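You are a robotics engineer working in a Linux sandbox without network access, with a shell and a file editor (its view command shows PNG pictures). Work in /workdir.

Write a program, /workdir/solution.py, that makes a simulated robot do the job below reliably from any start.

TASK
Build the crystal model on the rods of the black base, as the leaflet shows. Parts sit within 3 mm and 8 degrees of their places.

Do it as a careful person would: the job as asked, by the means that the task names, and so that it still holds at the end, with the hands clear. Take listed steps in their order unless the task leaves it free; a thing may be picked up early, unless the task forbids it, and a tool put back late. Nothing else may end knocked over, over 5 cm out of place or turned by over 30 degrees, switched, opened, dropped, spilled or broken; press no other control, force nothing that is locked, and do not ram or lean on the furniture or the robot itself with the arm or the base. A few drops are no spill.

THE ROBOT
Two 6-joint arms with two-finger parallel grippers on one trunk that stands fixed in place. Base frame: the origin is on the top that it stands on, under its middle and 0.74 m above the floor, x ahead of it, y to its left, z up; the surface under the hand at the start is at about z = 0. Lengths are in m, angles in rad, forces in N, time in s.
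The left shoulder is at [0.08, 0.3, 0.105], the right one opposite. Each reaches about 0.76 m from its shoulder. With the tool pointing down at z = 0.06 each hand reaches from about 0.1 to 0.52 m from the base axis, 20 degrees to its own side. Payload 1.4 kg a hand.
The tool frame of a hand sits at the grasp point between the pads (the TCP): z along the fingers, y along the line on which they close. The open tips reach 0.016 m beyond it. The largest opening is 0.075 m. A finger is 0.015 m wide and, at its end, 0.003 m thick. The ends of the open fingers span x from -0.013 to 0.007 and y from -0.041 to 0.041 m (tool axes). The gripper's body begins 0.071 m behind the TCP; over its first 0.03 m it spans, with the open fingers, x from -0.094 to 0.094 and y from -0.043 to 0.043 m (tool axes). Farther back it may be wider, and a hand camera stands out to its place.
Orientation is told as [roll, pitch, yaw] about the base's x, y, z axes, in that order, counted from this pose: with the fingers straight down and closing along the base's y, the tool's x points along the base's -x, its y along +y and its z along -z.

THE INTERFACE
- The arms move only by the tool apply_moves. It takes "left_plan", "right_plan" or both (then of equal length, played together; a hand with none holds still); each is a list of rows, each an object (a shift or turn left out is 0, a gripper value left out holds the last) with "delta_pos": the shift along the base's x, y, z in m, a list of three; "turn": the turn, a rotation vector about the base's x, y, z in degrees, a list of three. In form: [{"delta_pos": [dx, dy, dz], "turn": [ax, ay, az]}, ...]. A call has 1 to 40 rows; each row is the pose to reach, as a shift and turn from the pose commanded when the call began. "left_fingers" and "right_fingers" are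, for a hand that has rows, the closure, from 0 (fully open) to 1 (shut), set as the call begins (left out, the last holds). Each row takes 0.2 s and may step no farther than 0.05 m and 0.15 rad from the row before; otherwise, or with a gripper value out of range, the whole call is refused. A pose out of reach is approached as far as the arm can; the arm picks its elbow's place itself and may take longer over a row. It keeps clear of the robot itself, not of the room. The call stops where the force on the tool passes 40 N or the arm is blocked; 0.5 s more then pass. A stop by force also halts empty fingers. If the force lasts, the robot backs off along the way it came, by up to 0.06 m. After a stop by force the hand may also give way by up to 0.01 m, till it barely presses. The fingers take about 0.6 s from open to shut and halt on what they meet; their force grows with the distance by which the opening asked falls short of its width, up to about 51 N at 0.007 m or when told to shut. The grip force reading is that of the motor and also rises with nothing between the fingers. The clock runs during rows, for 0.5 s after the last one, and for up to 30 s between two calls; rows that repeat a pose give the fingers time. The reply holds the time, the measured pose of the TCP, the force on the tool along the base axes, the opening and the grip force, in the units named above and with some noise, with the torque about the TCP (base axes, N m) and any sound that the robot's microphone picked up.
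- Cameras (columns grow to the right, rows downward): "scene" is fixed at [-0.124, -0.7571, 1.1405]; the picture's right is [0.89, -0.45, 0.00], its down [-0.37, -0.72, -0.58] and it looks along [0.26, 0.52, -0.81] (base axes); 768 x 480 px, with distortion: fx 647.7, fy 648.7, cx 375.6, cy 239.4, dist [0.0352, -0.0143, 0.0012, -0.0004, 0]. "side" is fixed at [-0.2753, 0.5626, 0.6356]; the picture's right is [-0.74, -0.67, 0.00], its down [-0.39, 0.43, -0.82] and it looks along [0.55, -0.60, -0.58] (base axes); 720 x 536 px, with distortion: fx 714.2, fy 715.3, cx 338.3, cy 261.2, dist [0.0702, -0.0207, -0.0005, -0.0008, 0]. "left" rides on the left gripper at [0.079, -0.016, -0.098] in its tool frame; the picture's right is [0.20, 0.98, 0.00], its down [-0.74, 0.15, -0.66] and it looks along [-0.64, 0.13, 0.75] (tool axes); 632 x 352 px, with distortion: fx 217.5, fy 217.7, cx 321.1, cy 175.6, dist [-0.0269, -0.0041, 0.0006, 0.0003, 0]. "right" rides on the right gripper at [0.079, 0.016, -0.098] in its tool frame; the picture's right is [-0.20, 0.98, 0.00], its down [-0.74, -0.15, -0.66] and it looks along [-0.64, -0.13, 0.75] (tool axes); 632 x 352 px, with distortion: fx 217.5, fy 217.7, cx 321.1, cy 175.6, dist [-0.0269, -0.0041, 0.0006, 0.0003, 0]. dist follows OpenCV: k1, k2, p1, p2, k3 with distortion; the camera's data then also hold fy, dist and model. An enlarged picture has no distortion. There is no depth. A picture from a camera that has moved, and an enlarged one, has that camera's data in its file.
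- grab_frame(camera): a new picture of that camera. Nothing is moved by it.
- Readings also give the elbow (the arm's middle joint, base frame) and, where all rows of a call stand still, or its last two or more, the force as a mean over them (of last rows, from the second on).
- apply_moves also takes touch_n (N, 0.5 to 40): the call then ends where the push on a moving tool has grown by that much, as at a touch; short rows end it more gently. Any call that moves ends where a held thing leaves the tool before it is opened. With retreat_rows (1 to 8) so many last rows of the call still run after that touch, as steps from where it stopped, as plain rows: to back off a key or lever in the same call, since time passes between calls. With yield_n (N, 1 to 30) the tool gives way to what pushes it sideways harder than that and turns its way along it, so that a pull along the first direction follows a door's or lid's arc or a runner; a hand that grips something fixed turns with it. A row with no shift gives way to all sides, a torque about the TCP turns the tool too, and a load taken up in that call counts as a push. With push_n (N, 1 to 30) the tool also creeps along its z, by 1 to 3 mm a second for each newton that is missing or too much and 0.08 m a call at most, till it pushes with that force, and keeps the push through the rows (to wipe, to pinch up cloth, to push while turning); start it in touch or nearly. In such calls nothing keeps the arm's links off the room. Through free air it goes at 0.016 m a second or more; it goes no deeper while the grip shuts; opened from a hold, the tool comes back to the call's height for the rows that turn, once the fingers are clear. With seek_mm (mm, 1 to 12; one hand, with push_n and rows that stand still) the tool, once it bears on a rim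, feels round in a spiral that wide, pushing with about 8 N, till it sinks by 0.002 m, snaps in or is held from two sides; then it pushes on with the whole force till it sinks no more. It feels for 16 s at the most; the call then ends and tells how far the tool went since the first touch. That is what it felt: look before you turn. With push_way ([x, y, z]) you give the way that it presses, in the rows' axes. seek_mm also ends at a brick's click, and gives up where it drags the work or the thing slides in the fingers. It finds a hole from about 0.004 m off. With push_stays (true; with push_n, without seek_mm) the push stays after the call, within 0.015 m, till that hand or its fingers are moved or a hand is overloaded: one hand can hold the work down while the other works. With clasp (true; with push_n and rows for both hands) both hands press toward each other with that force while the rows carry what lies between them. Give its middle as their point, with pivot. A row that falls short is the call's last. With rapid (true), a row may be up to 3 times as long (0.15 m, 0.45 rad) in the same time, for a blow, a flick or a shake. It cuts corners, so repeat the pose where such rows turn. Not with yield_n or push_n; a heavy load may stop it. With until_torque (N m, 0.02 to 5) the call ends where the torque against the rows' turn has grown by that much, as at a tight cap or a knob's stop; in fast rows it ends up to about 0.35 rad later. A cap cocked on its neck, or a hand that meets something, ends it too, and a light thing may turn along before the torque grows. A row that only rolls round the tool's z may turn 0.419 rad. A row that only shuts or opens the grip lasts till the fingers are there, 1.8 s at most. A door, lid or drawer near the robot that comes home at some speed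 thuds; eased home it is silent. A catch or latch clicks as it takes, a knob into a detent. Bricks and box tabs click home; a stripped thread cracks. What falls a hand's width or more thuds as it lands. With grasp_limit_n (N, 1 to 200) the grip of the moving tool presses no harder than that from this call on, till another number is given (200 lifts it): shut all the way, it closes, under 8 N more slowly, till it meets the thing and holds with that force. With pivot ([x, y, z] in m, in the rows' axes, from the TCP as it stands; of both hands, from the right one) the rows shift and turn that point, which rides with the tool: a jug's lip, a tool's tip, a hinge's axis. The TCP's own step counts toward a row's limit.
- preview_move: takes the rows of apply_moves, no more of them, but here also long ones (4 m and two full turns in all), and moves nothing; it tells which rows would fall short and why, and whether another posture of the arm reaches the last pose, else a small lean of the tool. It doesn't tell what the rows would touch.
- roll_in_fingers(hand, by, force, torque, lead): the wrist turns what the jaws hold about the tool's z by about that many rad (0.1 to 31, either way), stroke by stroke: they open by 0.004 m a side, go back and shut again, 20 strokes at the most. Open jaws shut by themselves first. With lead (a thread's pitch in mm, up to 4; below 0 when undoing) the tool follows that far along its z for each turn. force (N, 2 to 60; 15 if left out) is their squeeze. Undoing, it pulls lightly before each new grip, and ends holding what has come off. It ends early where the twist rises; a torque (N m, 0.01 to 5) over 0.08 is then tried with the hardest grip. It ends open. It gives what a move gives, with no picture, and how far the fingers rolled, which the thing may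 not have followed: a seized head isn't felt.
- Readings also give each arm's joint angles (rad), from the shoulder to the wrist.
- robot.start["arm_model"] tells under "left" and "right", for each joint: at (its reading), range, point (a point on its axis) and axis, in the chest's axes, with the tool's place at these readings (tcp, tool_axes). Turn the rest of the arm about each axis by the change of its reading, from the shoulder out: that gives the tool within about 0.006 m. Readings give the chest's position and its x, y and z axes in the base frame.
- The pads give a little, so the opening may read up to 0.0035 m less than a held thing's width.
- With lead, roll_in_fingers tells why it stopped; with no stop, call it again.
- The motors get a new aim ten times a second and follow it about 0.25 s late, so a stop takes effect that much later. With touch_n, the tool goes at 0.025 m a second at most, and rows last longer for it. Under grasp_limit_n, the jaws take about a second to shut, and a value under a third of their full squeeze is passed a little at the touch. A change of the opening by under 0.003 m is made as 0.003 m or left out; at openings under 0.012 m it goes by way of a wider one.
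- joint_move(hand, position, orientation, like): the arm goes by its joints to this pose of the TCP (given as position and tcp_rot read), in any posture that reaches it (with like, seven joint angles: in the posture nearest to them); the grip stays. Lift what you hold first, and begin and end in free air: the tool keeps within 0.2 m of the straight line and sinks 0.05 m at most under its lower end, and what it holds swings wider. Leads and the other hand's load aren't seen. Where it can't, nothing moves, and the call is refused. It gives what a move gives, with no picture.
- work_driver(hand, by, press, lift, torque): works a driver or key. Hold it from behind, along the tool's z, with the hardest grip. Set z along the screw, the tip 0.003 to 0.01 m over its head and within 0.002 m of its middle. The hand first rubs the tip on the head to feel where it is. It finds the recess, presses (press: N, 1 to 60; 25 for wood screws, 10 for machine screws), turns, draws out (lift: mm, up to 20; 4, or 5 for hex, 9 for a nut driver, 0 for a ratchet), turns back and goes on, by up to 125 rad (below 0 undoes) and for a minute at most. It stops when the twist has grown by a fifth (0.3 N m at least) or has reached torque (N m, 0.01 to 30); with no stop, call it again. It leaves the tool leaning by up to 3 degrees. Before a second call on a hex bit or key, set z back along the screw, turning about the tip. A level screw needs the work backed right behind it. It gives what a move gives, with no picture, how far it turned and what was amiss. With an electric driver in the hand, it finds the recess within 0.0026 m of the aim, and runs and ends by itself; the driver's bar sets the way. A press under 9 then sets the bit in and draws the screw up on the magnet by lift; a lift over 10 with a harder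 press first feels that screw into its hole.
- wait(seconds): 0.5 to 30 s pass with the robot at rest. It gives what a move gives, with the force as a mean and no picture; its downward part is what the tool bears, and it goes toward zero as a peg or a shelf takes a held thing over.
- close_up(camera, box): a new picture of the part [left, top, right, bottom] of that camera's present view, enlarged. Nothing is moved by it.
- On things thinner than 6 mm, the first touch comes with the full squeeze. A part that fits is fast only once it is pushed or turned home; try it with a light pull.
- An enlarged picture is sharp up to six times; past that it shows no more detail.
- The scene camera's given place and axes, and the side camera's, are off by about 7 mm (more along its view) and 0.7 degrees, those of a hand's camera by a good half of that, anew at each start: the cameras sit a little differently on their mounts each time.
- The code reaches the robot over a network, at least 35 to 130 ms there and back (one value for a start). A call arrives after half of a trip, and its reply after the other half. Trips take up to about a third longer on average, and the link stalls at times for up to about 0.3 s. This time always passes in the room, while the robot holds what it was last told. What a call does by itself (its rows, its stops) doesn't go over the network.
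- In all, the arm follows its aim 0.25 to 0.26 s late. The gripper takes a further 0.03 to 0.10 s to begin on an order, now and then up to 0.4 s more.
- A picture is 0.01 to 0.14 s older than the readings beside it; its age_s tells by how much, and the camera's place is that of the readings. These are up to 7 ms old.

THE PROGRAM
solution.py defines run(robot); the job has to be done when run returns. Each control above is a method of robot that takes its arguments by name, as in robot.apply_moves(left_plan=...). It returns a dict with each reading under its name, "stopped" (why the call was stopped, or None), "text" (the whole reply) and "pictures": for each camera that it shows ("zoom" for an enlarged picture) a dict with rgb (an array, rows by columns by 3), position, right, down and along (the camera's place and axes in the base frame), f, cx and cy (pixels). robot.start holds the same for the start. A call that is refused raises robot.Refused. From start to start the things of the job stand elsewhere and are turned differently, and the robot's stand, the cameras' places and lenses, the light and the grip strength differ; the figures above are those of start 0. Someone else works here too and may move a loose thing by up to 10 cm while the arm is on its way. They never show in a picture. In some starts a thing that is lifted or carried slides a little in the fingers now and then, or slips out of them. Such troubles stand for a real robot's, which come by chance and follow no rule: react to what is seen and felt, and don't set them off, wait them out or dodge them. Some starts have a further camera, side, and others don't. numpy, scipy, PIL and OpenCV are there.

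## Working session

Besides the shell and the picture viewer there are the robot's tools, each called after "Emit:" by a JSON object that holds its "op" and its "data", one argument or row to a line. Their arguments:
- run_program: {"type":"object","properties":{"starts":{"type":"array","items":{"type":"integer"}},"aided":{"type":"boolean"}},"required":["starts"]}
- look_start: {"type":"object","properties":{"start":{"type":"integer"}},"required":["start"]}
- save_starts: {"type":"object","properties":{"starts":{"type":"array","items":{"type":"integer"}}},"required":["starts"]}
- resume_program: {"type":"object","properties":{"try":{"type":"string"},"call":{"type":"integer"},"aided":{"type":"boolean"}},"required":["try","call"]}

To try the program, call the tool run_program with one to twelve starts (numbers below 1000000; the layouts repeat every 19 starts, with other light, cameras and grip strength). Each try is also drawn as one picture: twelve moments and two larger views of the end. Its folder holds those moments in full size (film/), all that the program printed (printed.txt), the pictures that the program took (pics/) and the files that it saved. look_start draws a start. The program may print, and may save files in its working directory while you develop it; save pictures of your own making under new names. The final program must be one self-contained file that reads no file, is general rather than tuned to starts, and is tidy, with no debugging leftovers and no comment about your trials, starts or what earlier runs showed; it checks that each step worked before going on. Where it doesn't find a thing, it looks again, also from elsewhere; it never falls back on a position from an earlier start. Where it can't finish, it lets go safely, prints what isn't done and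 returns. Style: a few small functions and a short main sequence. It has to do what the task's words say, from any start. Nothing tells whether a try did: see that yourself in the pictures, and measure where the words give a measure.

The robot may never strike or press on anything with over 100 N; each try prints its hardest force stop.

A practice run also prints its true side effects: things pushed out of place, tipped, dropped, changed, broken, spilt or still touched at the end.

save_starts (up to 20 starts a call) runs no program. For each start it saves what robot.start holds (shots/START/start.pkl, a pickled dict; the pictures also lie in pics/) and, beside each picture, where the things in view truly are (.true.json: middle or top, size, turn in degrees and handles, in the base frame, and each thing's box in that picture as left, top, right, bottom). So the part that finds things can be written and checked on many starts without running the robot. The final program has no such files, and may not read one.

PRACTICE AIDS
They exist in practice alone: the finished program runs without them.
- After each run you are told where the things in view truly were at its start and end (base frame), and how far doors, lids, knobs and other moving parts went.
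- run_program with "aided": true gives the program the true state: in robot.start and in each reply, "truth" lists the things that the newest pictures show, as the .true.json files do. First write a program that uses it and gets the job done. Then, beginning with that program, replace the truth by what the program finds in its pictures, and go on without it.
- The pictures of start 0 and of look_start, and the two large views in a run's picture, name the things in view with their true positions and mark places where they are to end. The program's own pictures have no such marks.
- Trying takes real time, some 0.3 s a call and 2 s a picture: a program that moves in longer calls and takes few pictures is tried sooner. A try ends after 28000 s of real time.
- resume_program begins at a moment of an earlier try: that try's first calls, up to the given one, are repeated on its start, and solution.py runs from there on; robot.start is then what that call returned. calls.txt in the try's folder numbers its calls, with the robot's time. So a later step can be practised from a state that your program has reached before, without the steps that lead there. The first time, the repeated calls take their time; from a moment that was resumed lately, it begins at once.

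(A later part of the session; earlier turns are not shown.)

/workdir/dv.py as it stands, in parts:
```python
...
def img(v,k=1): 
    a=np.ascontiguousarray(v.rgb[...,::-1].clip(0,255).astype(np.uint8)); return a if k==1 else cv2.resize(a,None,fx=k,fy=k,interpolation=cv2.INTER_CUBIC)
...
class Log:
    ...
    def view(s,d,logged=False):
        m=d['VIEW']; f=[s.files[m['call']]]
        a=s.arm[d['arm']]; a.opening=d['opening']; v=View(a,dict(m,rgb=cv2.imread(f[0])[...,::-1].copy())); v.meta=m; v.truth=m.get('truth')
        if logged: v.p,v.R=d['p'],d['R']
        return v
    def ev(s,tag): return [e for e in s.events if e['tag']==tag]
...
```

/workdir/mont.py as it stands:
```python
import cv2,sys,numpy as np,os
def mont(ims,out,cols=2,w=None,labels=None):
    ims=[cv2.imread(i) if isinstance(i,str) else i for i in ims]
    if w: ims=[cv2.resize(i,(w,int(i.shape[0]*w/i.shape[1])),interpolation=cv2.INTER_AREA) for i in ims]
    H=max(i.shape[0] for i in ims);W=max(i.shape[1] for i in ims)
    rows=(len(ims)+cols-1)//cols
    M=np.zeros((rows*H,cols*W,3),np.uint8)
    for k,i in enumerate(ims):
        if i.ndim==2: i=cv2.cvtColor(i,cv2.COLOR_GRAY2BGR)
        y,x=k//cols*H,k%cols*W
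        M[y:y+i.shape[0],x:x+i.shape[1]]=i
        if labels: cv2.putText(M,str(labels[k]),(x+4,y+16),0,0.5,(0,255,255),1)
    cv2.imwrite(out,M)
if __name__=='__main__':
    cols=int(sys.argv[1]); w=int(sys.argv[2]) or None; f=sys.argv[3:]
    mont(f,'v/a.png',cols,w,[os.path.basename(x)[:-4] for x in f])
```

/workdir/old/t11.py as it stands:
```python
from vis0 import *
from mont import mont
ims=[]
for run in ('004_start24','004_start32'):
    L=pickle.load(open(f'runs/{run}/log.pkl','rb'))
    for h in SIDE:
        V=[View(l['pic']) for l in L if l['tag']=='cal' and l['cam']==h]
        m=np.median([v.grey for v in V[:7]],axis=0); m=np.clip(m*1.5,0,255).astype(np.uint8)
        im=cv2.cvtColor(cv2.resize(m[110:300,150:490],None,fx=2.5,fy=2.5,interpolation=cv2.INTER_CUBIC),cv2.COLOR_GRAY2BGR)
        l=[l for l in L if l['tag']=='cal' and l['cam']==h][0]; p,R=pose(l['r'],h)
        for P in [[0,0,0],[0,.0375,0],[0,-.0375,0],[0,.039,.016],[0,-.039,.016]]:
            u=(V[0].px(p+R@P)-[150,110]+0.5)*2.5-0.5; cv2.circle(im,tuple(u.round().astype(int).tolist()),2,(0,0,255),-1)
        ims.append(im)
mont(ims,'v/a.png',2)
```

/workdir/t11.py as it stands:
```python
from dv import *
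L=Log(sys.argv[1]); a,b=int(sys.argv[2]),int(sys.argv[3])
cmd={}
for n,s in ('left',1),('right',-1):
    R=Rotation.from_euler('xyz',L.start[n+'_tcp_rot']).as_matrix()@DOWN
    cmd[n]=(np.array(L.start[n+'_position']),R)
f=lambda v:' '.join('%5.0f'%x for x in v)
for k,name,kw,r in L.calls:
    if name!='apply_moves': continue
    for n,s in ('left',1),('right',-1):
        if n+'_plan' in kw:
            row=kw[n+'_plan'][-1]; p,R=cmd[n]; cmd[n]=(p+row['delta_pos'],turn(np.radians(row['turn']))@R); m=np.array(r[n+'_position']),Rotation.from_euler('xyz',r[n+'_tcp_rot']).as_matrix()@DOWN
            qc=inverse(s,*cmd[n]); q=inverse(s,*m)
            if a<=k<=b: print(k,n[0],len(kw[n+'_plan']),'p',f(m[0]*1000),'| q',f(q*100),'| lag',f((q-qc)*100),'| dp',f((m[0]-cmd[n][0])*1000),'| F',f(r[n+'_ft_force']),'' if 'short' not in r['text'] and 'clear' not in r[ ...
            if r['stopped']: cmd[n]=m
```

Emit:
{"op": "run_program", "data": {
  "starts": [78,79,80,81,82,83,84,85,86,88,115,134]
}}

```text
start 78: the program ran to its end; ended at 1311 s after 894 calls; force stops 0; side effects: none; picture: runs/015_start78/film.png
truly, at the start (base frame, m): model base middle [0.324, 0.048, 0.067], turned 178.0 degrees; green ball middle [0.361, 0.167, 0.017], turned 110.0 degrees; green ball middle [0.293, 0.247, 0.017], turned -155.0 degrees; white spacer middle [0.479, 0.179, 0.04], turned -87.0 degrees; green ball middle [0.318, 0.328, 0.017], turned 93.0 degrees; green ball middle [0.275, 0.173, 0.017], turned 38.0 degrees; white spacer middle [0.475, 0.239, 0.04], turned -87.0 degrees; green ball middle [0.288, -0.191, 0.017], turned -141.0 degrees; green ball middle [0.483, -0.209, 0.017], turned 56.0 degrees; white spacer middle [0.436, -0.24, 0.04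], turned -88.0 degrees; green ball middle [0.48, -0.05, 0.017], turned -11.0 degrees; green ball middle [0.501, -0.126, 0.017], turned 170.0 degrees; white spacer middle [0.434, -0.18, 0.04], turned -88.0 degrees; orange spacer middle [0.404, 0.423, 0.023], turned 158.0 degrees; purple ball middle [0.494, 0.031, 0.015], turned 138.0 degrees; peg board middle [0.439, 0.267, 0.012], turned -87.0 degrees
truly, at the end (base frame, m): model base middle [0.324, 0.048, 0.067], turned 178.0 degrees; green ball middle [0.28, 0.095, 0.119], turned -4.0 degrees; green ball middle [0.277, 0.004, 0.029], turned 112.0 degrees; white spacer middle [0.277, 0.005, 0.074], turned -177.0 degrees; green ball middle [0.371, 0.092, 0.119], turned 42.0 degrees; green ball middle [0.368, 0.001, 0.029], turned 48.0 degrees; white spacer middle [0.371, 0.091, 0.074], turned -88.0 degrees; green ball middle [0.371, 0.091, 0.029], turned -90.0 degrees; green ball middle [0.367, 0.001, 0.119], turned 104.0 degrees; white spacer middle [0.367, 0.001, 0.074], turned -105.0 degrees; green ball middle [0.278, 0.005, 0.119], turned 171.0 degrees; green ball middle [0.281, 0.095, 0.029], turned -130.0 degrees; white spacer middle [0.28, 0.094, 0.074], turned -9.0 degrees; orange spacer middle [0.324, 0.048, 0.035], turned 165.0 degrees; purple ball middle [0.324, 0.048, 0.074], turned 127.0 degrees; peg board middle [0.438, 0.267, 0.012], turned -87.0 degrees
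Trying again: no free way for the left arm
Trying again: the purple ball is no longer as it was
Trying again: the left arm stopped: stopped in row 8 (left hand): the held thing left the tool; the commanded pose is now the measured one
The model is built.

start 79: the program ran to its end; ended at 952 s after 696 calls; force stops 0; side effects: none; picture: runs/015_start79/film.png
truly, at the start (base frame, m): model base middle [0.414, 0.116, 0.067], turned -88.0 degrees; green ball middle [0.414, 0.301, 0.029], turned -17.0 degrees; green ball middle [0.342, 0.549, 0.017], turned -64.0 degrees; white spacer middle [0.46, 0.327, 0.04], turned -89.0 degrees; green ball middle [0.317, 0.363, 0.017], turned -5.0 degrees; green ball middle [0.525, 0.418, 0.017], turned -95.0 degrees; white spacer middle [0.459, 0.387, 0.04], turned -89.0 degrees; green ball middle [0.285, -0.206, 0.017], turned -176.0 degrees; green ball middle [0.286, 0.125, 0.017], turned 73.0 degrees; white spacer middle [0.487, -0.135, 0.04], turned -85.0 degrees; green ball middle [0.345, -0.272, 0.017], turned 168.0 degrees; green ball middle [0.412, -0.103, 0.029], turned -138.0 degrees; white spacer middle [0.481, -0.075, 0.04], turned -85.0 degrees; orange spacer middle [0.284, 0.458, 0.023], turned 0.0 degrees; purple ball middle [0.575, -0.169, 0.015], turned 23.0 degrees; peg board middle [0.449, -0.109, 0.012], turned -85.0 degrees
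truly, at the end (base frame, m): model base middle [0.414, 0.116, 0.067], turned -88.0 degrees; green ball middle [0.37, 0.069, 0.119], turned -5.0 degrees; green ball middle [0.46, 0.072, 0.119], turned -103.0 degrees; white spacer middle [0.371, 0.069, 0.074], turned -116.0 degrees; green ball middle [0.457, 0.162, 0.119], turned -23.0 degrees; green ball middle [0.37, 0.069, 0.029], turned -156.0 degrees; white spacer middle [0.458, 0.162, 0.074], turned -139.0 degrees; green ball middle [0.368, 0.159, 0.119], turned -173.0 degrees; green ball middle [0.457, 0.162, 0.029], turned 16.0 degrees; white spacer middle [0.46, 0.072, 0.074], turned 4.0 degrees; green ball middle [0.368, 0.159, 0.029], turned -149.0 degrees; green ball middle [0.461, 0.072, 0.029], turned -36.0 degrees; white spacer middle [0.368, 0.16, 0.074], turned -73.0 degrees; orange spacer middle [0.414, 0.116, 0.035], turned -6.0 degrees; purple ball middle [0.414, 0.115, 0.074], turned 75.0 degrees; peg board middle [0.422, 0.416, 0.012], turned -89.0 degrees
Trying again: no free way for the right arm
Trying again: no free way for the right arm
Trying again: no free way for the right arm
The model is built.

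start 80: the program ran to its end; ended at 1598 s after 1000 calls; force stops 0; side effects: none; picture: runs/015_start80/film.png
truly, at the start (base frame, m): model base middle [0.353, 0.126, 0.067], turned -90.0 degrees; green ball middle [0.324, 0.519, 0.017], turned -168.0 degrees; green ball middle [0.426, 0.447, 0.029], turned 91.0 degrees; white spacer middle [0.441, 0.272, 0.04], turned -82.0 degrees; green ball middle [0.443, 0.385, 0.029], turned 39.0 degrees; green ball middle [0.262, 0.24, 0.017], turned 65.0 degrees; white spacer middle [0.433, 0.331, 0.04], turned -82.0 degrees; green ball middle [0.313, -0.289, 0.017], turned -170.0 degrees; green ball middle [0.232, 0.031, 0.017], turned -170.0 degrees; white spacer middle [0.39, -0.15, 0.04], turned -90.0 degrees; green ball middle [0.251, -0.141, 0.017], turned -89.0 degrees; green ball middle [0.441, 0.014, 0.017], turned -91.0 degrees; white spacer middle [0.39, -0.09, 0.04], turned -90.0 degrees; orange spacer middle [0.228, 0.463, 0.023], turned 28.0 degrees; purple ball middle [0.394, -0.27, 0.016], turned 64.0 degrees; peg board middle [0.355, -0.12, 0.012], turned -90.0 degrees
truly, at the end (base frame, m): model base middle [0.353, 0.126, 0.067], turned -90.0 degrees; green ball middle [0.308, 0.081, 0.029], turned 117.0 degrees; green ball middle [0.307, 0.17, 0.029], turned 112.0 degrees; white spacer middle [0.397, 0.171, 0.074], turned -45.0 degrees; green ball middle [0.397, 0.171, 0.119], turned 9.0 degrees; green ball middle [0.397, 0.171, 0.029], turned 94.0 degrees; white spacer middle [0.308, 0.08, 0.074], turned -93.0 degrees; green ball middle [0.398, 0.081, 0.119], turned -99.0 degrees; green ball middle [0.398, 0.081, 0.029], turned -170.0 degrees; white spacer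 middle [0.398, 0.081, 0.074], turned -92.0 degrees; green ball middle [0.308, 0.17, 0.119], turned -19.0 degrees; green ball middle [0.308, 0.08, 0.119], turned -111.0 degrees; white spacer middle [0.308, 0.17, 0.074], turned -68.0 degrees; orange spacer middle [0.353, 0.126, 0.035], turned -124.0 degrees; purple ball middle [0.352, 0.125, 0.074], turned -129.0 degrees; peg board middle [0.393, 0.356, 0.012], turned -82.0 degrees
Trying again: no free way for the left arm
Trying again: no free way for the left arm
The model is built.

start 81: the program ran to its end; ended at 1005 s after 689 calls; force stops 0; side effects: none; picture: runs/015_start81/film.png
truly, at the start (base frame, m): model base middle [0.4, 0.022, 0.067], turned -94.0 degrees; green ball middle [0.504, 0.231, 0.017], turned 107.0 degrees; green ball middle [0.396, 0.455, 0.017], turned 110.0 degrees; white spacer middle [0.417, 0.185, 0.04], turned -91.0 degrees; green ball middle [0.355, 0.129, 0.017], turned 4.0 degrees; green ball middle [0.272, 0.326, 0.017], turned -144.0 degrees; white spacer middle [0.419, 0.245, 0.04], turned -91.0 degrees; green ball middle [0.279, -0.277, 0.017], turned 23.0 degrees; green ball middle [0.507, -0.257, 0.017], turned 174.0 degrees; white spacer middle [0.401, -0.234, 0.04], turned -93.0 degrees; green ball middle [0.282, -0.032, 0.017], turned 100.0 degrees; green ball middle [0.276, -0.345, 0.017], turned -40.0 degrees; white spacer middle [0.404, -0.174, 0.04], turned -93.0 degrees; orange spacer middle [0.484, 0.131, 0.023], turned 38.0 degrees; purple ball middle [0.411, -0.368, 0.015], turned 56.0 degrees; peg board middle [0.384, 0.276, 0.012], turned -91.0 degrees
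truly, at the end (base frame, m): model base middle [0.4, 0.022, 0.067], turned -94.0 degrees; green ball middle [0.448, 0.064, 0.029], turned 20.0 degrees; green ball middle [0.448, 0.064, 0.119], turned -23.0 degrees; white spacer middle [0.448, 0.063, 0.074], turned -69.0 degrees; green ball middle [0.359, 0.07, 0.119], turned -125.0 degrees; green ball middle [0.352, -0.02, 0.029], turned -150.0 degrees; white spacer middle [0.352, -0.02, 0.074], turned 146.0 degrees; green ball middle [0.442, -0.027, 0.119], turned 96.0 degrees; green ball middle [0.352, -0.02, 0.119], turned -55.0 degrees; white spacer middle [0.358, 0.07, 0.074], turned 34.0 degrees; green ball middle [0.442, -0.026, 0.029], turned 105.0 degrees; green ball middle [0.359, 0.07, 0.029], turned -25.0 degrees; white spacer middle [0.441, -0.026, 0.074], turned -51.0 degrees; orange spacer middle [0.4, 0.022, 0.035], turned -37.0 degrees; purple ball middle [0.4, 0.022, 0.074], turned -150.0 degrees; peg board middle [0.384, 0.276, 0.012], turned -92.0 degrees
Trying again: the purple ball is no longer as it was
Trying again: no free way for the left arm
The model is built.

start 82: the program ran to its end; ended at 1181 s after 782 calls; force stops 0; side effects: none; picture: runs/015_start82/film.png
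truly, at the start (base frame, m): model base middle [0.375, 0.151, 0.067], turned -87.0 degrees; green ball middle [0.254, 0.366, 0.017], turned 158.0 degrees; green ball middle [0.475, 0.419, 0.017], turned -19.0 degrees; white spacer middle [0.39, 0.28, 0.04], turned -90.0 degrees; green ball middle [0.374, 0.518, 0.017], turned -9.0 degrees; green ball middle [0.242, 0.225, 0.017], turned -144.0 degrees; white spacer middle [0.39, 0.34, 0.04], turned -90.0 degrees; green ball middle [0.386, -0.021, 0.029], turned 158.0 degrees; green ball middle [0.494, -0.158, 0.017], turned -179.0 degrees; white spacer middle [0.403, -0.143, 0.04], turned -93.0 degrees; green ball middle [0.231, 0.062, 0.017], turned 89.0 degrees; green ball middle [0.28, -0.173, 0.017], turned -16.0 degrees; white spacer middle [0.407, -0.084, 0.04], turned -93.0 degrees; orange spacer middle [0.438, 0.327, 0.023], turned 142.0 degrees; purple ball middle [0.319, -0.29, 0.015], turned -162.0 degrees; peg board middle [0.355, 0.37, 0.012], turned -90.0 degrees
truly, at the end (base frame, m): model base middle [0.333, 0.102, 0.067], turned -86.0 degrees; green ball middle [0.285, 0.144, 0.029], turned 153.0 degrees; green ball middle [0.291, 0.055, 0.119], turned -84.0 degrees; white spacer middle [0.375, 0.15, 0.074], turned -97.0 degrees; green ball middle [0.375, 0.15, 0.119], turned -147.0 degrees; green ball middle [0.375, 0.15, 0.029], turned -111.0 degrees; white spacer middle [0.291, 0.054, 0.074], turned 172.0 degrees; green ball middle [0.381, 0.06, 0.119], turned -128.0 degrees; green ball middle [0.286, 0.145, 0.119], turned 23.0 degrees; white spacer middle [0.285, 0.144, 0.074], turned -57.0 degrees; green ball middle [0.381, 0.06, 0.029], turned 152.0 degrees; green ball middle [0.291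, 0.055, 0.029], turned -52.0 degrees; white spacer middle [0.38, 0.06, 0.074], turned -131.0 degrees; orange spacer middle [0.333, 0.102, 0.035], turned 157.0 degrees; purple ball middle [0.333, 0.102, 0.074], turned -69.0 degrees; peg board middle [0.354, 0.37, 0.012], turned -90.0 degrees
Trying again: the views of the base do not agree
Trying again: the left arm was held up
The model is built.

start 83: the program ran to its end; ended at 1084 s after 726 calls; force stops 0; side effects: none; picture: runs/015_start83/film.png
truly, at the start (base frame, m): model base middle [0.256, -0.033, 0.067], turned -86.0 degrees; green ball middle [0.19, 0.161, 0.017], turned -144.0 degrees; green ball middle [0.294, 0.325, 0.029], turned 65.0 degrees; white spacer middle [0.317, 0.157, 0.04], turned -84.0 degrees; green ball middle [0.158, 0.337, 0.017], turned 77.0 degrees; green ball middle [0.126, -0.04, 0.017], turned -61.0 degrees; white spacer middle [0.31, 0.217, 0.04], turned -84.0 degrees; green ball middle [0.164, -0.171, 0.017], turned 77.0 degrees; green ball middle [0.365, -0.278, 0.017], turned -102.0 degrees; white spacer middle [0.29, -0.3, 0.04], turned -90.0 degrees; green ball middle [0.34, -0.171, 0.017], turned 28.0 degrees; green ball middle [0.144, -0.402, 0.017], turned 13.0 degrees; white spacer middle [0.29, -0.24, 0.04], turned -90.0 degrees; orange spacer middle [0.367, -0.001, 0.023], turned -26.0 degrees; purple ball middle [0.321, -0.466, 0.016], turned -167.0 degrees; peg board middle [0.272, 0.242, 0.012], turned -84.0 degrees
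truly, at the end (base frame, m): model base middle [0.256, -0.033, 0.067], turned -86.0 degrees; green ball middle [0.298, 0.016, 0.119], turned 151.0 degrees; green ball middle [0.298, 0.015, 0.029], turned 58.0 degrees; white spacer middle [0.297, 0.016, 0.074], turned -20.0 degrees; green ball middle [0.208, 0.009, 0.119], turned -127.0 degrees; green ball middle [0.208, 0.008, 0.029], turned -154.0 degrees; white spacer middle [0.208, 0.009, 0.074], turned -118.0 degrees; green ball middle [0.304, -0.074, 0.119], turned 113.0 degrees; green ball middle [0.304, -0.074, 0.029], turned -87.0 degrees; white spacer middle [0.215, -0.081, 0.074], turned -104.0 degrees; green ball middle [0.214, -0.081, 0.029], turned 54.0 degrees; green ball middle [0.214, -0.081, 0.119], turned 141.0 degrees; white spacer middle [0.304, -0.075, 0.074], turned -145.0 degrees; orange spacer middle [0.256, -0.033, 0.035], turned -100.0 degrees; peg board middle [0.254, -0.27, 0.012], turned -90.0 degrees; peg board middle [0.272, 0.242, 0.012], turned -84.0 degrees
Trying again: the fingers did not get round the green ball
Trying again: the left arm was held up
The model is built.

start 84: the program ran to its end; ended at 1107 s after 755 calls; force stops 0; side effects: none; picture: runs/015_start84/film.png
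truly, at the start (base frame, m): model base middle [0.44, -0.035, 0.067], turned -92.0 degrees; green ball middle [0.477, 0.232, 0.029], turned 90.0 degrees; green ball middle [0.296, 0.305, 0.017], turned 57.0 degrees; white spacer middle [0.447, 0.122, 0.04], turned -93.0 degrees; green ball middle [0.354, 0.099, 0.029], turned 60.0 degrees; green ball middle [0.282, 0.122, 0.017], turned 11.0 degrees; white spacer middle [0.45, 0.182, 0.04], turned -93.0 degrees; green ball middle [0.306, -0.195, 0.017], turned -40.0 degrees; green ball middle [0.272, -0.168, 0.017], turned -100.0 degrees; white spacer middle [0.44, -0.3, 0.04], turned -90.0 degrees; green ball middle [0.286, -0.022, 0.017], turned -175.0 degrees; green ball middle [0.523, -0.281, 0.017], turned 101.0 degrees; white spacer middle [0.44, -0.24, 0.04], turned -90.0 degrees; orange spacer middle [0.364, 0.351, 0.023], turned 10.0 degrees; purple ball middle [0.495, -0.384, 0.015], turned -5.0 degrees; peg board middle [0.405, -0.27, 0.012], turned -90.0 degrees
truly, at the end (base frame, m): model base middle [0.44, -0.035, 0.067], turned -92.0 degrees; green ball middle [0.484, -0.082, 0.119], turned 68.0 degrees; green ball middle [0.487, 0.008, 0.119], turned 54.0 degrees; white spacer middle [0.394, -0.079, 0.074], turned -95.0 degrees; green ball middle [0.484, -0.082, 0.029], turned 118.0 degrees; green ball middle [0.487, 0.008, 0.029], turned 18.0 degrees; white spacer middle [0.487, 0.008, 0.074], turned 143.0 degrees; green ball middle [0.397, 0.011, 0.119], turned 13.0 degrees; green ball middle [0.394, -0.079, 0.029], turned -142.0 degrees; white spacer middle [0.397, 0.011, 0.074], turned -122.0 degrees; green ball middle [0.397, 0.011, 0.029], turned -87.0 degrees; green ball middle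 [0.393, -0.079, 0.119], turned -153.0 degrees; white spacer middle [0.484, -0.082, 0.074], turned -122.0 degrees; orange spacer middle [0.441, -0.035, 0.035], turned 16.0 degrees; purple ball middle [0.44, -0.035, 0.074], turned 64.0 degrees; peg board middle [0.404, -0.27, 0.012], turned -90.0 degrees
Trying again: the white spacer is not in sight
The model is built.

start 85: the program ran to its end; ended at 956 s after 706 calls; force stops 0; side effects: none; picture: runs/015_start85/film.png
truly, at the start (base frame, m): model base middle [0.378, -0.043, 0.067], turned -99.0 degrees; green ball middle [0.261, 0.133, 0.017], turned -83.0 degrees; green ball middle [0.185, 0.239, 0.017], turned 160.0 degrees; white spacer middle [0.39, 0.13, 0.04], turned -90.0 degrees; green ball middle [0.486, 0.27, 0.017], turned -8.0 degrees; green ball middle [0.455, 0.18, 0.017], turned 88.0 degrees; white spacer middle [0.39, 0.19, 0.04], turned -90.0 degrees; green ball middle [0.459, -0.3, 0.017], turned -19.0 degrees; green ball middle [0.448, -0.209, 0.017], turned -53.0 degrees; white spacer middle [0.383, -0.305, 0.04], turned -90.0 degrees; green ball middle [0.374, -0.435, 0.017], turned 55.0 degrees; green ball middle [0.333, -0.226, 0.029], turned -66.0 degrees; white spacer middle [0.383, -0.245, 0.04], turned -90.0 degrees; orange spacer middle [0.298, 0.252, 0.035], turned 116.0 degrees; purple ball middle [0.245, 0.049, 0.015], turned 98.0 degrees; peg board middle [0.348, -0.275, 0.012], turned -90.0 degrees
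truly, at the end (base frame, m): model base middle [0.378, -0.043, 0.067], turned -99.0 degrees; green ball middle [0.326, -0.081, 0.029], turned -132.0 degrees; green ball middle [0.415, -0.094, 0.029], turned 112.0 degrees; white spacer middle [0.327, -0.081, 0.074], turned -137.0 degrees; green ball middle [0.429, -0.006, 0.029], turned 3.0 degrees; green ball middle [0.429, -0.005, 0.119], turned 70.0 degrees; white spacer middle [0.429, -0.006, 0.074], turned -82.0 degrees; green ball middle [0.415, -0.095, 0.119], turned 33.0 degrees; green ball middle [0.34, 0.008, 0.029], turned 39.0 degrees; white spacer middle [0.34, 0.008, 0.074], turned -117.0 degrees; green ball middle [0.326, -0.081, 0.119], turned 167.0 degrees; green ball middle [0.34, 0.008, 0.119], turned -85.0 degrees; white spacer middle [0.415, -0.095, 0.074], turned 13.0 degrees; orange spacer middle [0.378, -0.044, 0.035], turned 148.0 degrees; purple ball middle [0.377, -0.043, 0.074], turned 160.0 degrees; peg board middle [0.348, -0.275, 0.012], turned -90.0 degrees
The model is built.

start 86: the program ran to its end; ended at 1078 s after 792 calls; force stops 0; side effects: none; picture: runs/015_start86/film.png
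truly, at the start (base frame, m): model base middle [0.364, 0.078, 0.067], turned -96.0 degrees; green ball middle [0.289, 0.387, 0.017], turned 118.0 degrees; green ball middle [0.361, 0.207, 0.029], turned 151.0 degrees; white spacer middle [0.436, 0.238, 0.04], turned -88.0 degrees; green ball middle [0.495, 0.238, 0.017], turned -88.0 degrees; green ball middle [0.514, 0.345, 0.018], turned -123.0 degrees; white spacer middle [0.434, 0.298, 0.04], turned -88.0 degrees; green ball middle [0.488, -0.29, 0.017], turned 89.0 degrees; green ball middle [0.315, -0.334, 0.017], turned 1.0 degrees; white spacer middle [0.44, -0.2, 0.04], turned -90.0 degrees; green ball middle [0.51, -0.201, 0.017], turned -14.0 degrees; green ball middle [0.301, -0.084, 0.017], turned 88.0 degrees; white spacer middle [0.44, -0.14, 0.04], turned -90.0 degrees; orange spacer middle [0.405, 0.495, 0.023], turned -32.0 degrees; purple ball middle [0.372, -0.014, 0.016], turned -141.0 degrees; peg board middle [0.398, 0.327, 0.012], turned -88.0 degrees
truly, at the end (base frame, m): model base middle [0.364, 0.078, 0.067], turned -96.0 degrees; green ball middle [0.324, 0.127, 0.029], turned 24.0 degrees; green ball middle [0.414, 0.119, 0.029], turned 157.0 degrees; white spacer middle [0.414, 0.118, 0.074], turned -161.0 degrees; green ball middle [0.315, 0.038, 0.119], turned 44.0 degrees; green ball middle [0.324, 0.127, 0.119], turned -163.0 degrees; white spacer middle [0.324, 0.127, 0.074], turned -149.0 degrees; green ball middle [0.404, 0.029, 0.029], turned -180.0 degrees; green ball middle [0.405, 0.029, 0.119], turned -13.0 degrees; white spacer middle [0.315, 0.038, 0.074], turned -93.0 degrees; green ball middle [0.414, 0.119, 0.119], turned 111.0 degrees; green ball middle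 [0.315, 0.038, 0.029], turned 55.0 degrees; white spacer middle [0.405, 0.029, 0.074], turned -12.0 degrees; orange spacer middle [0.364, 0.078, 0.035], turned -156.0 degrees; purple ball middle [0.364, 0.078, 0.074], turned 20.0 degrees; peg board middle [0.397, 0.327, 0.012], turned -88.0 degrees
Trying again: the green ball is no longer as it was
The model is built.

start 88: the program ran to its end; ended at 1470 s after 1109 calls; force stops 0; side effects: none; picture: runs/015_start88/film.png
truly, at the start (base frame, m): model base middle [0.311, 0.056, 0.067], turned -179.0 degrees; green ball middle [0.224, 0.209, 0.017], turned 154.0 degrees; green ball middle [0.27, 0.346, 0.017], turned -112.0 degrees; white spacer middle [0.401, 0.219, 0.04], turned -87.0 degrees; green ball middle [0.273, 0.422, 0.017], turned -168.0 degrees; green ball middle [0.485, 0.313, 0.017], turned -35.0 degrees; white spacer middle [0.399, 0.279, 0.04], turned -87.0 degrees; green ball middle [0.25, -0.077, 0.017], turned 35.0 degrees; green ball middle [0.235, -0.36, 0.017], turned -178.0 degrees; white spacer middle [0.421, -0.231, 0.04], turned -93.0 degrees; green ball middle [0.456, 0.061, 0.017], turned 157.0 degrees; green ball middle [0.435, -0.277, 0.029], turned 133.0 degrees; white spacer middle [0.425, -0.171, 0.04], turned -93.0 degrees; orange spacer middle [0.487, 0.265, 0.023], turned -87.0 degrees; purple ball middle [0.449, -0.032, 0.016], turned -19.0 degrees; peg board middle [0.362, 0.308, 0.012], turned -87.0 degrees
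truly, at the end (base frame, m): model base middle [0.311, 0.056, 0.067], turned -179.0 degrees; green ball middle [0.264, 0.1, 0.029], turned -100.0 degrees; green ball middle [0.355, 0.103, 0.119], turned -177.0 degrees; white spacer middle [0.267, 0.01, 0.074], turned -35.0 degrees; green ball middle [0.267, 0.011, 0.029], turned -166.0 degrees; green ball middle [0.354, 0.102, 0.029], turned -63.0 degrees; white spacer middle [0.355, 0.102, 0.074], turned -69.0 degrees; green ball middle [0.357, 0.013, 0.029], turned 118.0 degrees; green ball middle [0.267, 0.01, 0.119], turned -174.0 degrees; white spacer middle [0.265, 0.1, 0.074], turned -107.0 degrees; green ball middle [0.265, 0.1, 0.119], turned 151.0 degrees; green ball middle [0.357, 0.013, 0.119], turned 129.0 degrees; white spacer middle [0.357, 0.013, 0.074], turned -106.0 degrees; orange spacer middle [0.31, 0.056, 0.035], turned -99.0 degrees; purple ball middle [0.311, 0.056, 0.074], turned 140.0 degrees; peg board middle [0.362, 0.308, 0.012], turned -87.0 degrees
Trying again: no free way for the left arm
Trying again: the green ball would not go on the rod
Trying again: the green ball would not go on the rod
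Trying again: the green ball would not go on the rod
Trying again: the white spacer could not be lined up with the rod
Trying again: the green ball could not be lined up with the rod
The model is built.

start 115: the program ran to its end; ended at 1099 s after 744 calls; force stops 0; side effects: none; picture: runs/015_start115/film.png
truly, at the start (base frame, m): model base middle [0.441, 0.005, 0.067], turned -100.0 degrees; green ball middle [0.366, 0.382, 0.029], turned 8.0 degrees; green ball middle [0.455, 0.359, 0.017], turned 37.0 degrees; white spacer middle [0.363, 0.2, 0.04], turned -100.0 degrees; green ball middle [0.284, 0.091, 0.017], turned 104.0 degrees; green ball middle [0.505, 0.212, 0.017], turned 107.0 degrees; white spacer middle [0.373, 0.259, 0.04], turned -100.0 degrees; green ball middle [0.312, -0.088, 0.017], turned 28.0 degrees; green ball middle [0.279, -0.208, 0.017], turned 97.0 degrees; white spacer middle [0.48, -0.255, 0.04], turned -93.0 degrees; green ball middle [0.364, -0.363, 0.017], turned 43.0 degrees; green ball middle [0.449, -0.42, 0.017], turned -168.0 degrees; white spacer middle [0.483, -0.195, 0.04], turned -93.0 degrees; orange spacer middle [0.252, 0.286, 0.006], turned -88.0 degrees; purple ball middle [0.396, -0.199, 0.027], turned 18.0 degrees; peg board middle [0.344, 0.295, 0.012], turned -100.0 degrees
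truly, at the end (base frame, m): model base middle [0.441, 0.005, 0.067], turned -100.0 degrees; green ball middle [0.493, 0.041, 0.029], turned -8.0 degrees; green ball middle [0.389, -0.031, 0.119], turned 177.0 degrees; white spacer middle [0.493, 0.042, 0.074], turned 140.0 degrees; green ball middle [0.478, -0.047, 0.029], turned 84.0 degrees; green ball middle [0.389, -0.032, 0.029], turned 83.0 degrees; white spacer middle [0.389, -0.031, 0.074], turned -71.0 degrees; green ball middle [0.405, 0.058, 0.029], turned 83.0 degrees; green ball middle [0.493, 0.041, 0.119], turned 137.0 degrees; white spacer middle [0.405, 0.057, 0.074], turned 37.0 degrees; green ball middle [0.477, -0.048, 0.119], turned 34.0 degrees; green ball middle [0.405, 0.057, 0.119], turned 5.0 degrees; white spacer middle [0.478, -0.047, 0.074], turned -18.0 degrees; orange spacer middle [0.441, 0.005, 0.035], turned 53.0 degrees; purple ball middle [0.441, 0.005, 0.074], turned 39.0 degrees; peg board middle [0.344, 0.295, 0.012], turned -100.0 degrees
Trying again: the orange spacer is no longer as it was
The model is built.

start 134: the program ran to its end; ended at 1189 s after 818 calls; force stops 0; side effects: none; picture: runs/015_start134/film.png
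truly, at the start (base frame, m): model base middle [0.441, 0.005, 0.067], turned -100.0 degrees; green ball middle [0.366, 0.382, 0.029], turned 8.0 degrees; green ball middle [0.455, 0.359, 0.017], turned 37.0 degrees; white spacer middle [0.363, 0.2, 0.04], turned -100.0 degrees; green ball middle [0.284, 0.091, 0.017], turned 104.0 degrees; green ball middle [0.505, 0.212, 0.017], turned 107.0 degrees; white spacer middle [0.373, 0.259, 0.04], turned -100.0 degrees; green ball middle [0.312, -0.088, 0.017], turned 28.0 degrees; green ball middle [0.279, -0.208, 0.017], turned 97.0 degrees; white spacer middle [0.48, -0.255, 0.04], turned -93.0 degrees; green ball middle [0.364, -0.363, 0.017], turned 43.0 degrees; green ball middle [0.449, -0.433, 0.017], turned 163.0 degrees; white spacer middle [0.483, -0.195, 0.04], turned -93.0 degrees; orange spacer middle [0.252, 0.286, 0.006], turned -88.0 degrees; purple ball middle [0.396, -0.199, 0.027], turned 18.0 degrees; peg board middle [0.344, 0.295, 0.012], turned -100.0 degrees
truly, at the end (base frame, m): model base middle [0.44, 0.007, 0.067], turned -102.0 degrees; green ball middle [0.387, -0.028, 0.029], turned 18.0 degrees; green ball middle [0.387, -0.028, 0.119], turned 176.0 degrees; white spacer middle [0.405, 0.06, 0.074], turned -66.0 degrees; green ball middle [0.405, 0.06, 0.119], turned 103.0 degrees; green ball middle [0.494, 0.042, 0.119], turned 68.0 degrees; white spacer middle [0.493, 0.042, 0.074], turned -114.0 degrees; green ball middle [0.493, 0.042, 0.029], turned -12.0 degrees; green ball middle [0.405, 0.06, 0.029], turned 86.0 degrees; white spacer middle [0.387, -0.028, 0.074], turned -113.0 degrees; green ball middle [0.475, -0.046, 0.029], turned 95.0 degrees; green ball middle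 [0.474, -0.046, 0.119], turned 115.0 degrees; white spacer middle [0.475, -0.046, 0.074], turned -94.0 degrees; orange spacer middle [0.44, 0.007, 0.035], turned 149.0 degrees; purple ball middle [0.44, 0.007, 0.074], turned 98.0 degrees; peg board middle [0.342, 0.294, 0.012], turned -100.0 degrees
Trying again: the right arm stopped: stopped in row 1 (right hand): the arm was blocked (forearm on something outside); the commanded pose is now the measured one
Trying again: the orange spacer is no longer as it was
Trying again: the green ball is no longer as it was
The model is built.
```

```bash
cd /workdir && ls runs/015_start83 runs/015_start83/film; for n in 82 83 134; do echo == $n; grep -B7 -A2 "held up\|blocked\|did not get round" runs/015_start$n/out.txt | grep -v "sink" | cut -c1-190; done
```

```text
runs/015_start83:
calls.txt
film
film.png
log.pkl
out.txt
pics
printed.txt
solution.py

runs/015_start83/film:
00_0s.png
01_45s.png
02_85s.png
03_126s.png
04_182s.png
05_260s.png
06_363s.png
07_504s.png
08_691s.png
09_807s.png
10_946s.png
11_1084s.png
== 82
[722 1083s cpu127 real1733]    lower [-0.3166  0.0299  7.1956] 0.034 7.4 [1.9, -1.3, 2.9]
[723 1084s cpu127 real1737]    lower [ 0.0794  0.2169 -0.6048] 0.034 7.3 [0.8, -1.4, 4.9]
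[727 1089s cpu127 real1746] seated? right 0.78
[732 1102s cpu129 real1762] pick green ball right at [ 0.4893 -0.1625  0.0134] [-0.2305 -0.8916  0.3897] seen [-0.8823 -4.0793 -1.8722] False lean 35.0
[735 1108s cpu129 real1769] gripped 0.0348 [-0.6526  0.2598 -2.0055]
[737 1111s cpu129 real1775] approach green ball 2 cost 0.02 heading 60.0 lean 31.0 depth 0.031 of 0.031
[739 1121s cpu130 real1792] TROUBLE the left arm was held up
[746 1134s cpu131 real1813] sight base left 0.12 [ 0.3309  0.1021 -0.0024 -0.0045 -0.0069  0.0573] 0.48
[746 1134s cpu131 real1813] approach green ball 2 cost 0.38 heading 90.0 lean 31.0 depth 0.031 of 0.031
== 83
[290 469s cpu69 real765]    lower [-1.0162  0.0561  0.9215] 0.0346 7.8 [-0.4, 0.1, 0.6]
[294 474s cpu70 real771] seated? right 0.54
[300 486s cpu72 real788] pick green ball right at [0.1827 0.1637 0.0158] [-0.0029 -0.0173  0.9998] seen [ 4.1822 -0.3939  5.6231] False lean 45.0
[307 493s cpu72 real796] TROUBLE the fingers did not get round the green ball
[315 506s cpu75 real813] pick green ball right at [ 0.3403 -0.1681  0.0145] [-0.0133 -0.0064  0.9999] seen [ 2.1261 -0.6014  1.2799] True lean 30.0
[318 511s cpu75 real819] gripped 0.0348 [ 0.2959 -0.076  -0.0554]
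--
[624 909s cpu106 real1474]    lower [-0.0629  0.0422  1.8206] 0.0351 8.2 [0.7, -2.1, 1.3]
[628 913s cpu107 real1480] seated? right 0.78
[632 922s cpu108 real1491] pick green ball right at [ 0.148  -0.4043  0.0197] [0.0057 0.0062 1.    ] seen [-2.4992  0.6059 -2.2814] True lean 10.0
[638 930s cpu108 real1501] gripped 0.0348 [-0.1469 -0.5031 -0.0771]
[640 933s cpu108 real1507] approach green ball 1 cost 0.23 heading 30.0 lean 10.0 depth 0.031 of 0.031
[643 946s cpu109 real1531] TROUBLE the left arm was held up
[650 958s cpu110 real1553] sight base left 0.12 [ 0.2562 -0.0314 -0.0004 -0.0169 -0.0008  0.0893] 0.56
[650 958s cpu111 real1553] approach green ball 1 cost 0.35 heading 40.0 lean 10.0 depth 0.031 of 0.031
== 134
[150 274s cpu49 real454] set down [0.1998 0.0434 0.006 ] [ 0.9387 -0.3448  0.0029] (array([0.2037, 0.0414, 0.0057]), array([ 0.939 , -0.344 ,  0.0006]))
[155 288s cpu50 real470] pick orange spacer right at [0.2037 0.0414 0.0057] [ 0.939  -0.344   0.0006] seen [-3.7451  1.9537  3.3192] True lean 35.0
[161 295s cpu51 real480] STOPPED stopped in row 1 (right hand): the arm was blocked (forearm on something outside); the commanded pose is now the measured one
[161 295s cpu51 real480] TROUBLE the right arm stopped: stopped in row 1 (right hand): the arm was blocked (forearm on something outside); the commanded pose is now the measured one
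[166 303s cpu51 real494] SOUND ['heard: thud']
[169 307s cpu52 real500] pick orange spacer right at [0.2037 0.0414 0.0057] [ 0.939  -0.344   0.0006] seen [-2.5134 37.2856 21.562 ] False lean 30.0
```

View /workdir/runs/015_start83/film.png

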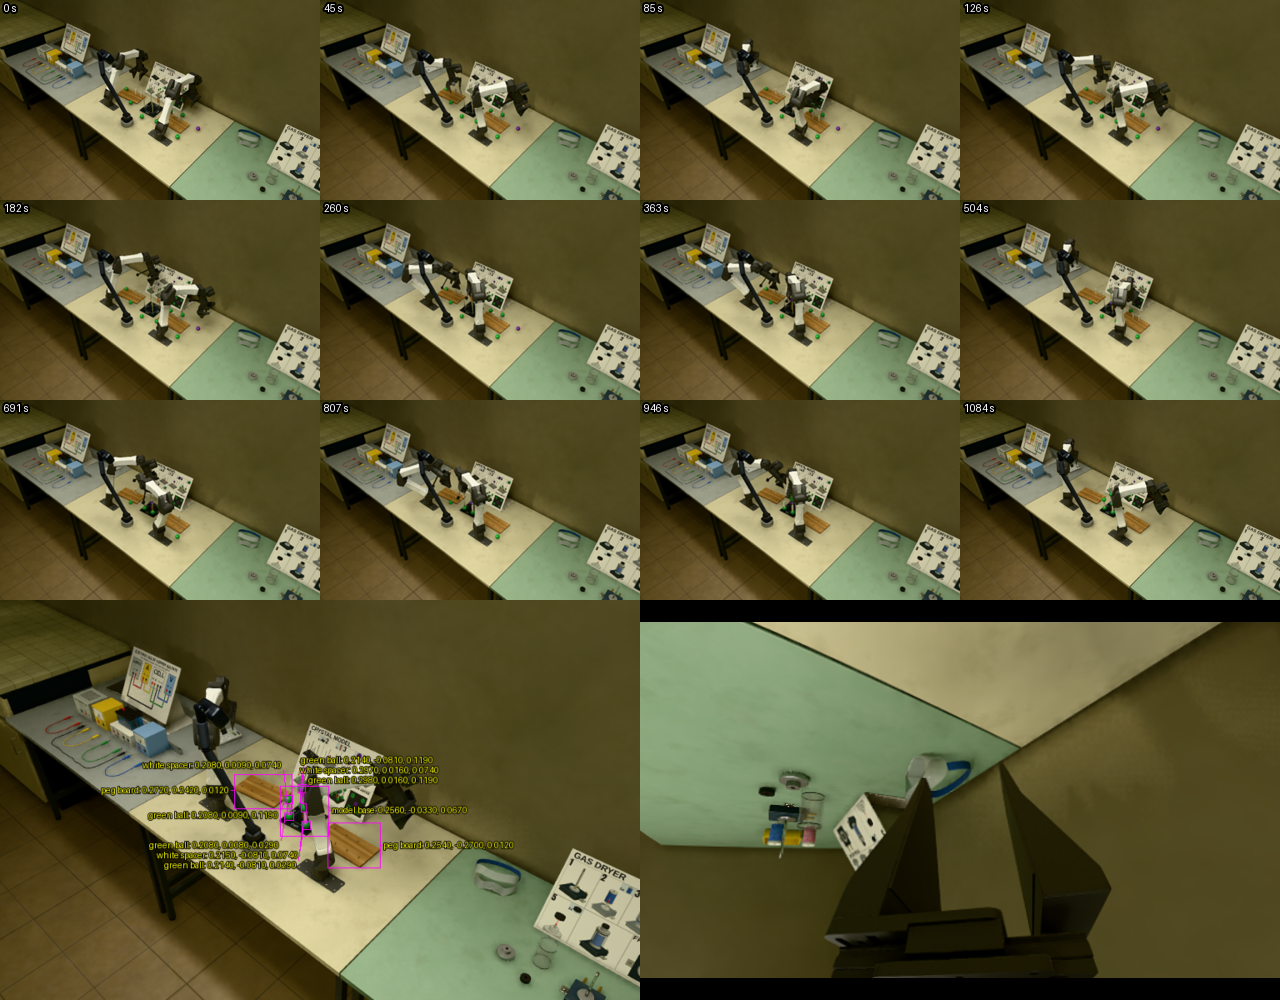

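```bash
cd /workdir && echo 82; python3 t11.py 015_start82 736 742 | cut -c1-330; echo 83; python3 t11.py 015_start83 640 645| cut -c1-330;  python3 t11.py 015_start83 298 309| cut -c1-330; echo 134;  python3 t11.py 015_start134 153 170| cut -c1-330; cat > t31.py <<'E'
from dv import *
ims=[]
L=Log('015_start83'); ims.append(img(L.view(L.ev('seat')[-1]['view'],True)))
ims.append(cv2.imread(L.files[max(c for c in L.files if c<=650)]))
L=Log('015_start134')
for c in [c for c in L.files if 148<=c<=186][:7]: im=cv2.imread(L.files[c]); cv2.putText(im,'134 %d'%c,(5,25),0,0.8,(0,255,255),2); ims.append(im)
mont(ims,'v/a.png',3,480)
E
python3 t31.py
```

```text
82
736 r 3 p   492  -163    48 | q     1    62   155    89    61  -178 | lag    -0     1     2    -1    -0    -0 | dp    -3    -1   -11 | F    -1     1    -2 
737 r 8 p   490  -163   132 | q     1    54   134   118    61  -178 | lag    -0     1     2    -2    -0    -0 | dp    -1    -1   -11 | F    -1     0    -2 
738 r 26 p   267   146   200 | q   118    57    84   114   -14    -7 | lag    -0    -1    -1     2     1    -0 | dp    -2    -4     3 | F    -1    -4    -2 
739 l 17 p   232   253   298 | q   -61   -68   171   132    46    33 | lag   107    25   -34     5   -37   -40 | dp    84    84    48 | F    -1    -1     2 left hand out of reach, approached as far as the arm can: row 10 (row 10: the arm would meet the other arm; short by 0.006 m and 0.035 rad)
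740 l 3 p   232   252   297 | q   -61   -68   171   132    46    34 | lag   106    25   -34     5   -37   -40 | dp    84    84    48 | F     0     1     2 
741 l 1 p   232   252   297 | q   -61   -68   171   132    46    34 | lag   106    25   -34     5   -37   -40 | dp    84    84    48 | F     1     0     2 
742 r 3 p   267   146   200 | q   118    57    84   114   -15    -7 | lag    -0    -0    -0     1     1     0 | dp    -0    -2     2 | F     1     1     1 
83
640 r 6 p   140  -396   115 | q   -94   -56   225   131    -6   -45 | lag    -4   -24   -48    75    -1     3 | dp   -22    14   145 | F     0     0    -2 
641 l 17 p   295   489   241 | q    65   -15   154   119     4    -1 | lag    -0     2     1    -1     1     0 | dp     3     3    -5 | F     1     1    -0 
642 r 18 p   210   -82   177 | q    93     1   160   138    -3   -32 | lag    10    -5   -55    62    -4   -11 | dp   -20    12   149 | F    -2    -2    -2 
643 l 23 p   259    51   229 | q  -101   -33   185    83    10   -44 | lag    47     3   -12    12     1    16 | dp   130    69    17 | F    -0    -0    -0 left hand out of reach, approached as far as the arm can: row 18 (row 18: the arm would meet the other arm; short by 0.027 m and 0.105 rad)
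644 l 3 p   259    50   229 | q  -101   -32   185    83    10   -44 | lag    47     3   -12    12     1    16 | dp   129    69    17 | F     0    -2     1 
645 l 1 p   259    50   229 | q  -101   -33   185    83    10   -44 | lag    47     3   -12    12     1    16 | dp   129    69    16 | F     1    -1     2 
298 r 10 p   180   159   106 | q   149    79    86   142   -76  -146 | lag     0    -2     3    -1     1    -0 | dp    -2    -2     0 | F     1    -3     0 
299 r 5 p   182   163    60 | q   149    81   102   126   -76  -146 | lag     0     0    -2     2     1    -1 | dp    -1     1     5 | F    -0     1     1 
301 r 2 p   182   162    52 | q   149    80   105   123   -76  -146 | lag     1     1   -10    10     1    -2 | dp    -4     3    19 | F    -1     3     4 right hand out of reach, approached as far as the arm can: row 2 (row 2: the arm would meet the robot's body; short by 0.015 m and 0.0 rad)
302 r 2 p   182   162    52 | q   149    80   105   123   -76  -146 | lag     1     2   -16    17     1    -3 | dp    -8     5    33 | F    -0     3     3 right hand out of reach, approached as far as the arm can: row 1 (row 1: the arm would meet the robot's body; short by 0.008 m and 0.0 rad)
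303 r 2 p   182   162    52 | q   149    80   105   123   -76  -146 | lag     2     1   -22    25     1    -5 | dp   -11     7    47 | F    -1     4     2 right hand out of reach, approached as far as the arm can: row 1 (row 1: the arm would meet the robot's body; short by 0.008 m and 0.0 rad)
304 r 3 p   182   162    52 | q   149    80   106   122   -76  -146 | lag     3    -1   -29    35     1    -6 | dp   -14     8    73 | F    -1     4     3 right hand out of reach, approached as far as the arm can: row 1 (row 1: the arm would meet the robot's body; short by 0.009 m and 0.0 rad)
305 r 3 p   182   162    52 | q   149    80   105   123   -76  -146 | lag     3    -4   -35    45     1    -8 | dp   -17    10    99 | F    -0     4     3 right hand out of reach, approached as far as the arm can: row 1 (row 1: the arm would meet the robot's body; short by 0.009 m and 0.0 rad)
306 r 3 p   182   162    52 | q   149    80   105   123   -76  -146 | lag     4    -8   -39    55     1    -9 | dp   -21    12   125 | F    -0     3     2 right hand out of reach, approached as far as the arm can: row 1 (row 1: the arm would meet the robot's body; short by 0.008 m and 0.0 rad)
307 r 3 p   182   162    52 | q   149    80   105   123   -76  -146 | lag     5   -12   -43    64     1   -11 | dp   -24    13   151 | F    -1     4     2 right hand out of reach, approached as far as the arm can: row 1 (row 1: the arm would meet the robot's body; short by 0.01 m and 0.0 rad)
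308 l 3 p   296   482   244 | q    64   -17   156   118     3    -1 | lag    -0     1    -0    -0    -0    -0 | dp     1     0    -1 | F     1     1     2 
309 l 1 p   296   482   244 | q    64   -17   156   118     3    -1 | lag    -0     1    -0    -0    -0    -0 | dp     1     0    -1 | F     1     2     2 
134
153 r 18 p   215    36   165 | q    81    41   134   142    54  -106 | lag     0    -1     1    -1    -1     1 | dp    -0    -3    -0 | F    -3    -2    -2 
154 r 10 p   216    41    60 | q    82    65   145   128    55  -107 | lag     0    -2    -0     0    -1     0 | dp    -0     0     5 | F    -0     1     2 
156 r 3 p   212    39    36 | q    82    67   151   121    56  -107 | lag     0    -2    -0     1    -1     1 | dp     0    -1     6 | F    -3    -2     1 
157 r 2 p   213    41    34 | q    82    68   151   119    56  -107 | lag    -0    -4    -2     3    -0     1 | dp     1     0    18 | F     0     0     4 
158 r 1 p   214    43    29 | q    82    67   153   115    55  -107 | lag     0    -6    -2     3     0     1 | dp     3     3    24 | F    -0    -2     5 
159 r 1 p   214    43    29 | q    82    68   153   115    55  -108 | lag     0    -8    -2     2     0     0 | dp     5     7    31 | F    -2    -2     6 
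160 r 1 p   214    42    29 | q    82    67   153   115    55  -108 | lag     0   -10    -1     1     0    -0 | dp     7     9    37 | F    -6    -4     7 
161 r 5 p   213    42    28 | q    82    68   153   116    55  -108 | lag     0   -10    -2     2     0     0 | dp     7     9    36 | F     2     1     0 
162 l 3 p   287   484   233 | q    68   -14   155   123     2     7 | lag    -0     0     0    -0     0     1 | dp     1     0    -1 | F    -0     0     1 
163 l 1 p   287   484   233 | q    68   -14   155   123     2     7 | lag    -0     0     0    -0     0     1 | dp     1     0    -1 | F     0     0     1 
164 r 3 p   213    42    28 | q    82    68   152   116    55  -108 | lag     0     0    -0     0    -0     0 | dp    -0     0    -0 | F     0     0     0 
165 r 13 p   214    40   164 | q    82    44   132   143    55  -107 | lag    -0     2     1    -0    -0     0 | dp     1    -1    -8 | F     1     1    -1 
166 r 1 p   214    40   164 | q    82    44   132   143    55  -108 | lag    -0     1     1    -0    -0     0 | dp     1    -1    -7 | F     3     1    -0 
167 r 2 p   214    37   155 | q    83    44   132   144    48  -111 | lag    -0    -2     1    -1     1     1 | dp    -1    -1     3 | F    -2    -2    -1 
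168 r 9 p   217    41    58 | q    84    62   146   126    47  -112 | lag     0    -0    -1     1     0     1 | dp     0     2     5 | F     1    -0     1 
170 l 3 p   287   484   233 | q    68   -14   156   123     2     7 | lag     0     0     0    -0     0     0 | dp     0     1    -1 | F     0    -0     0 
```

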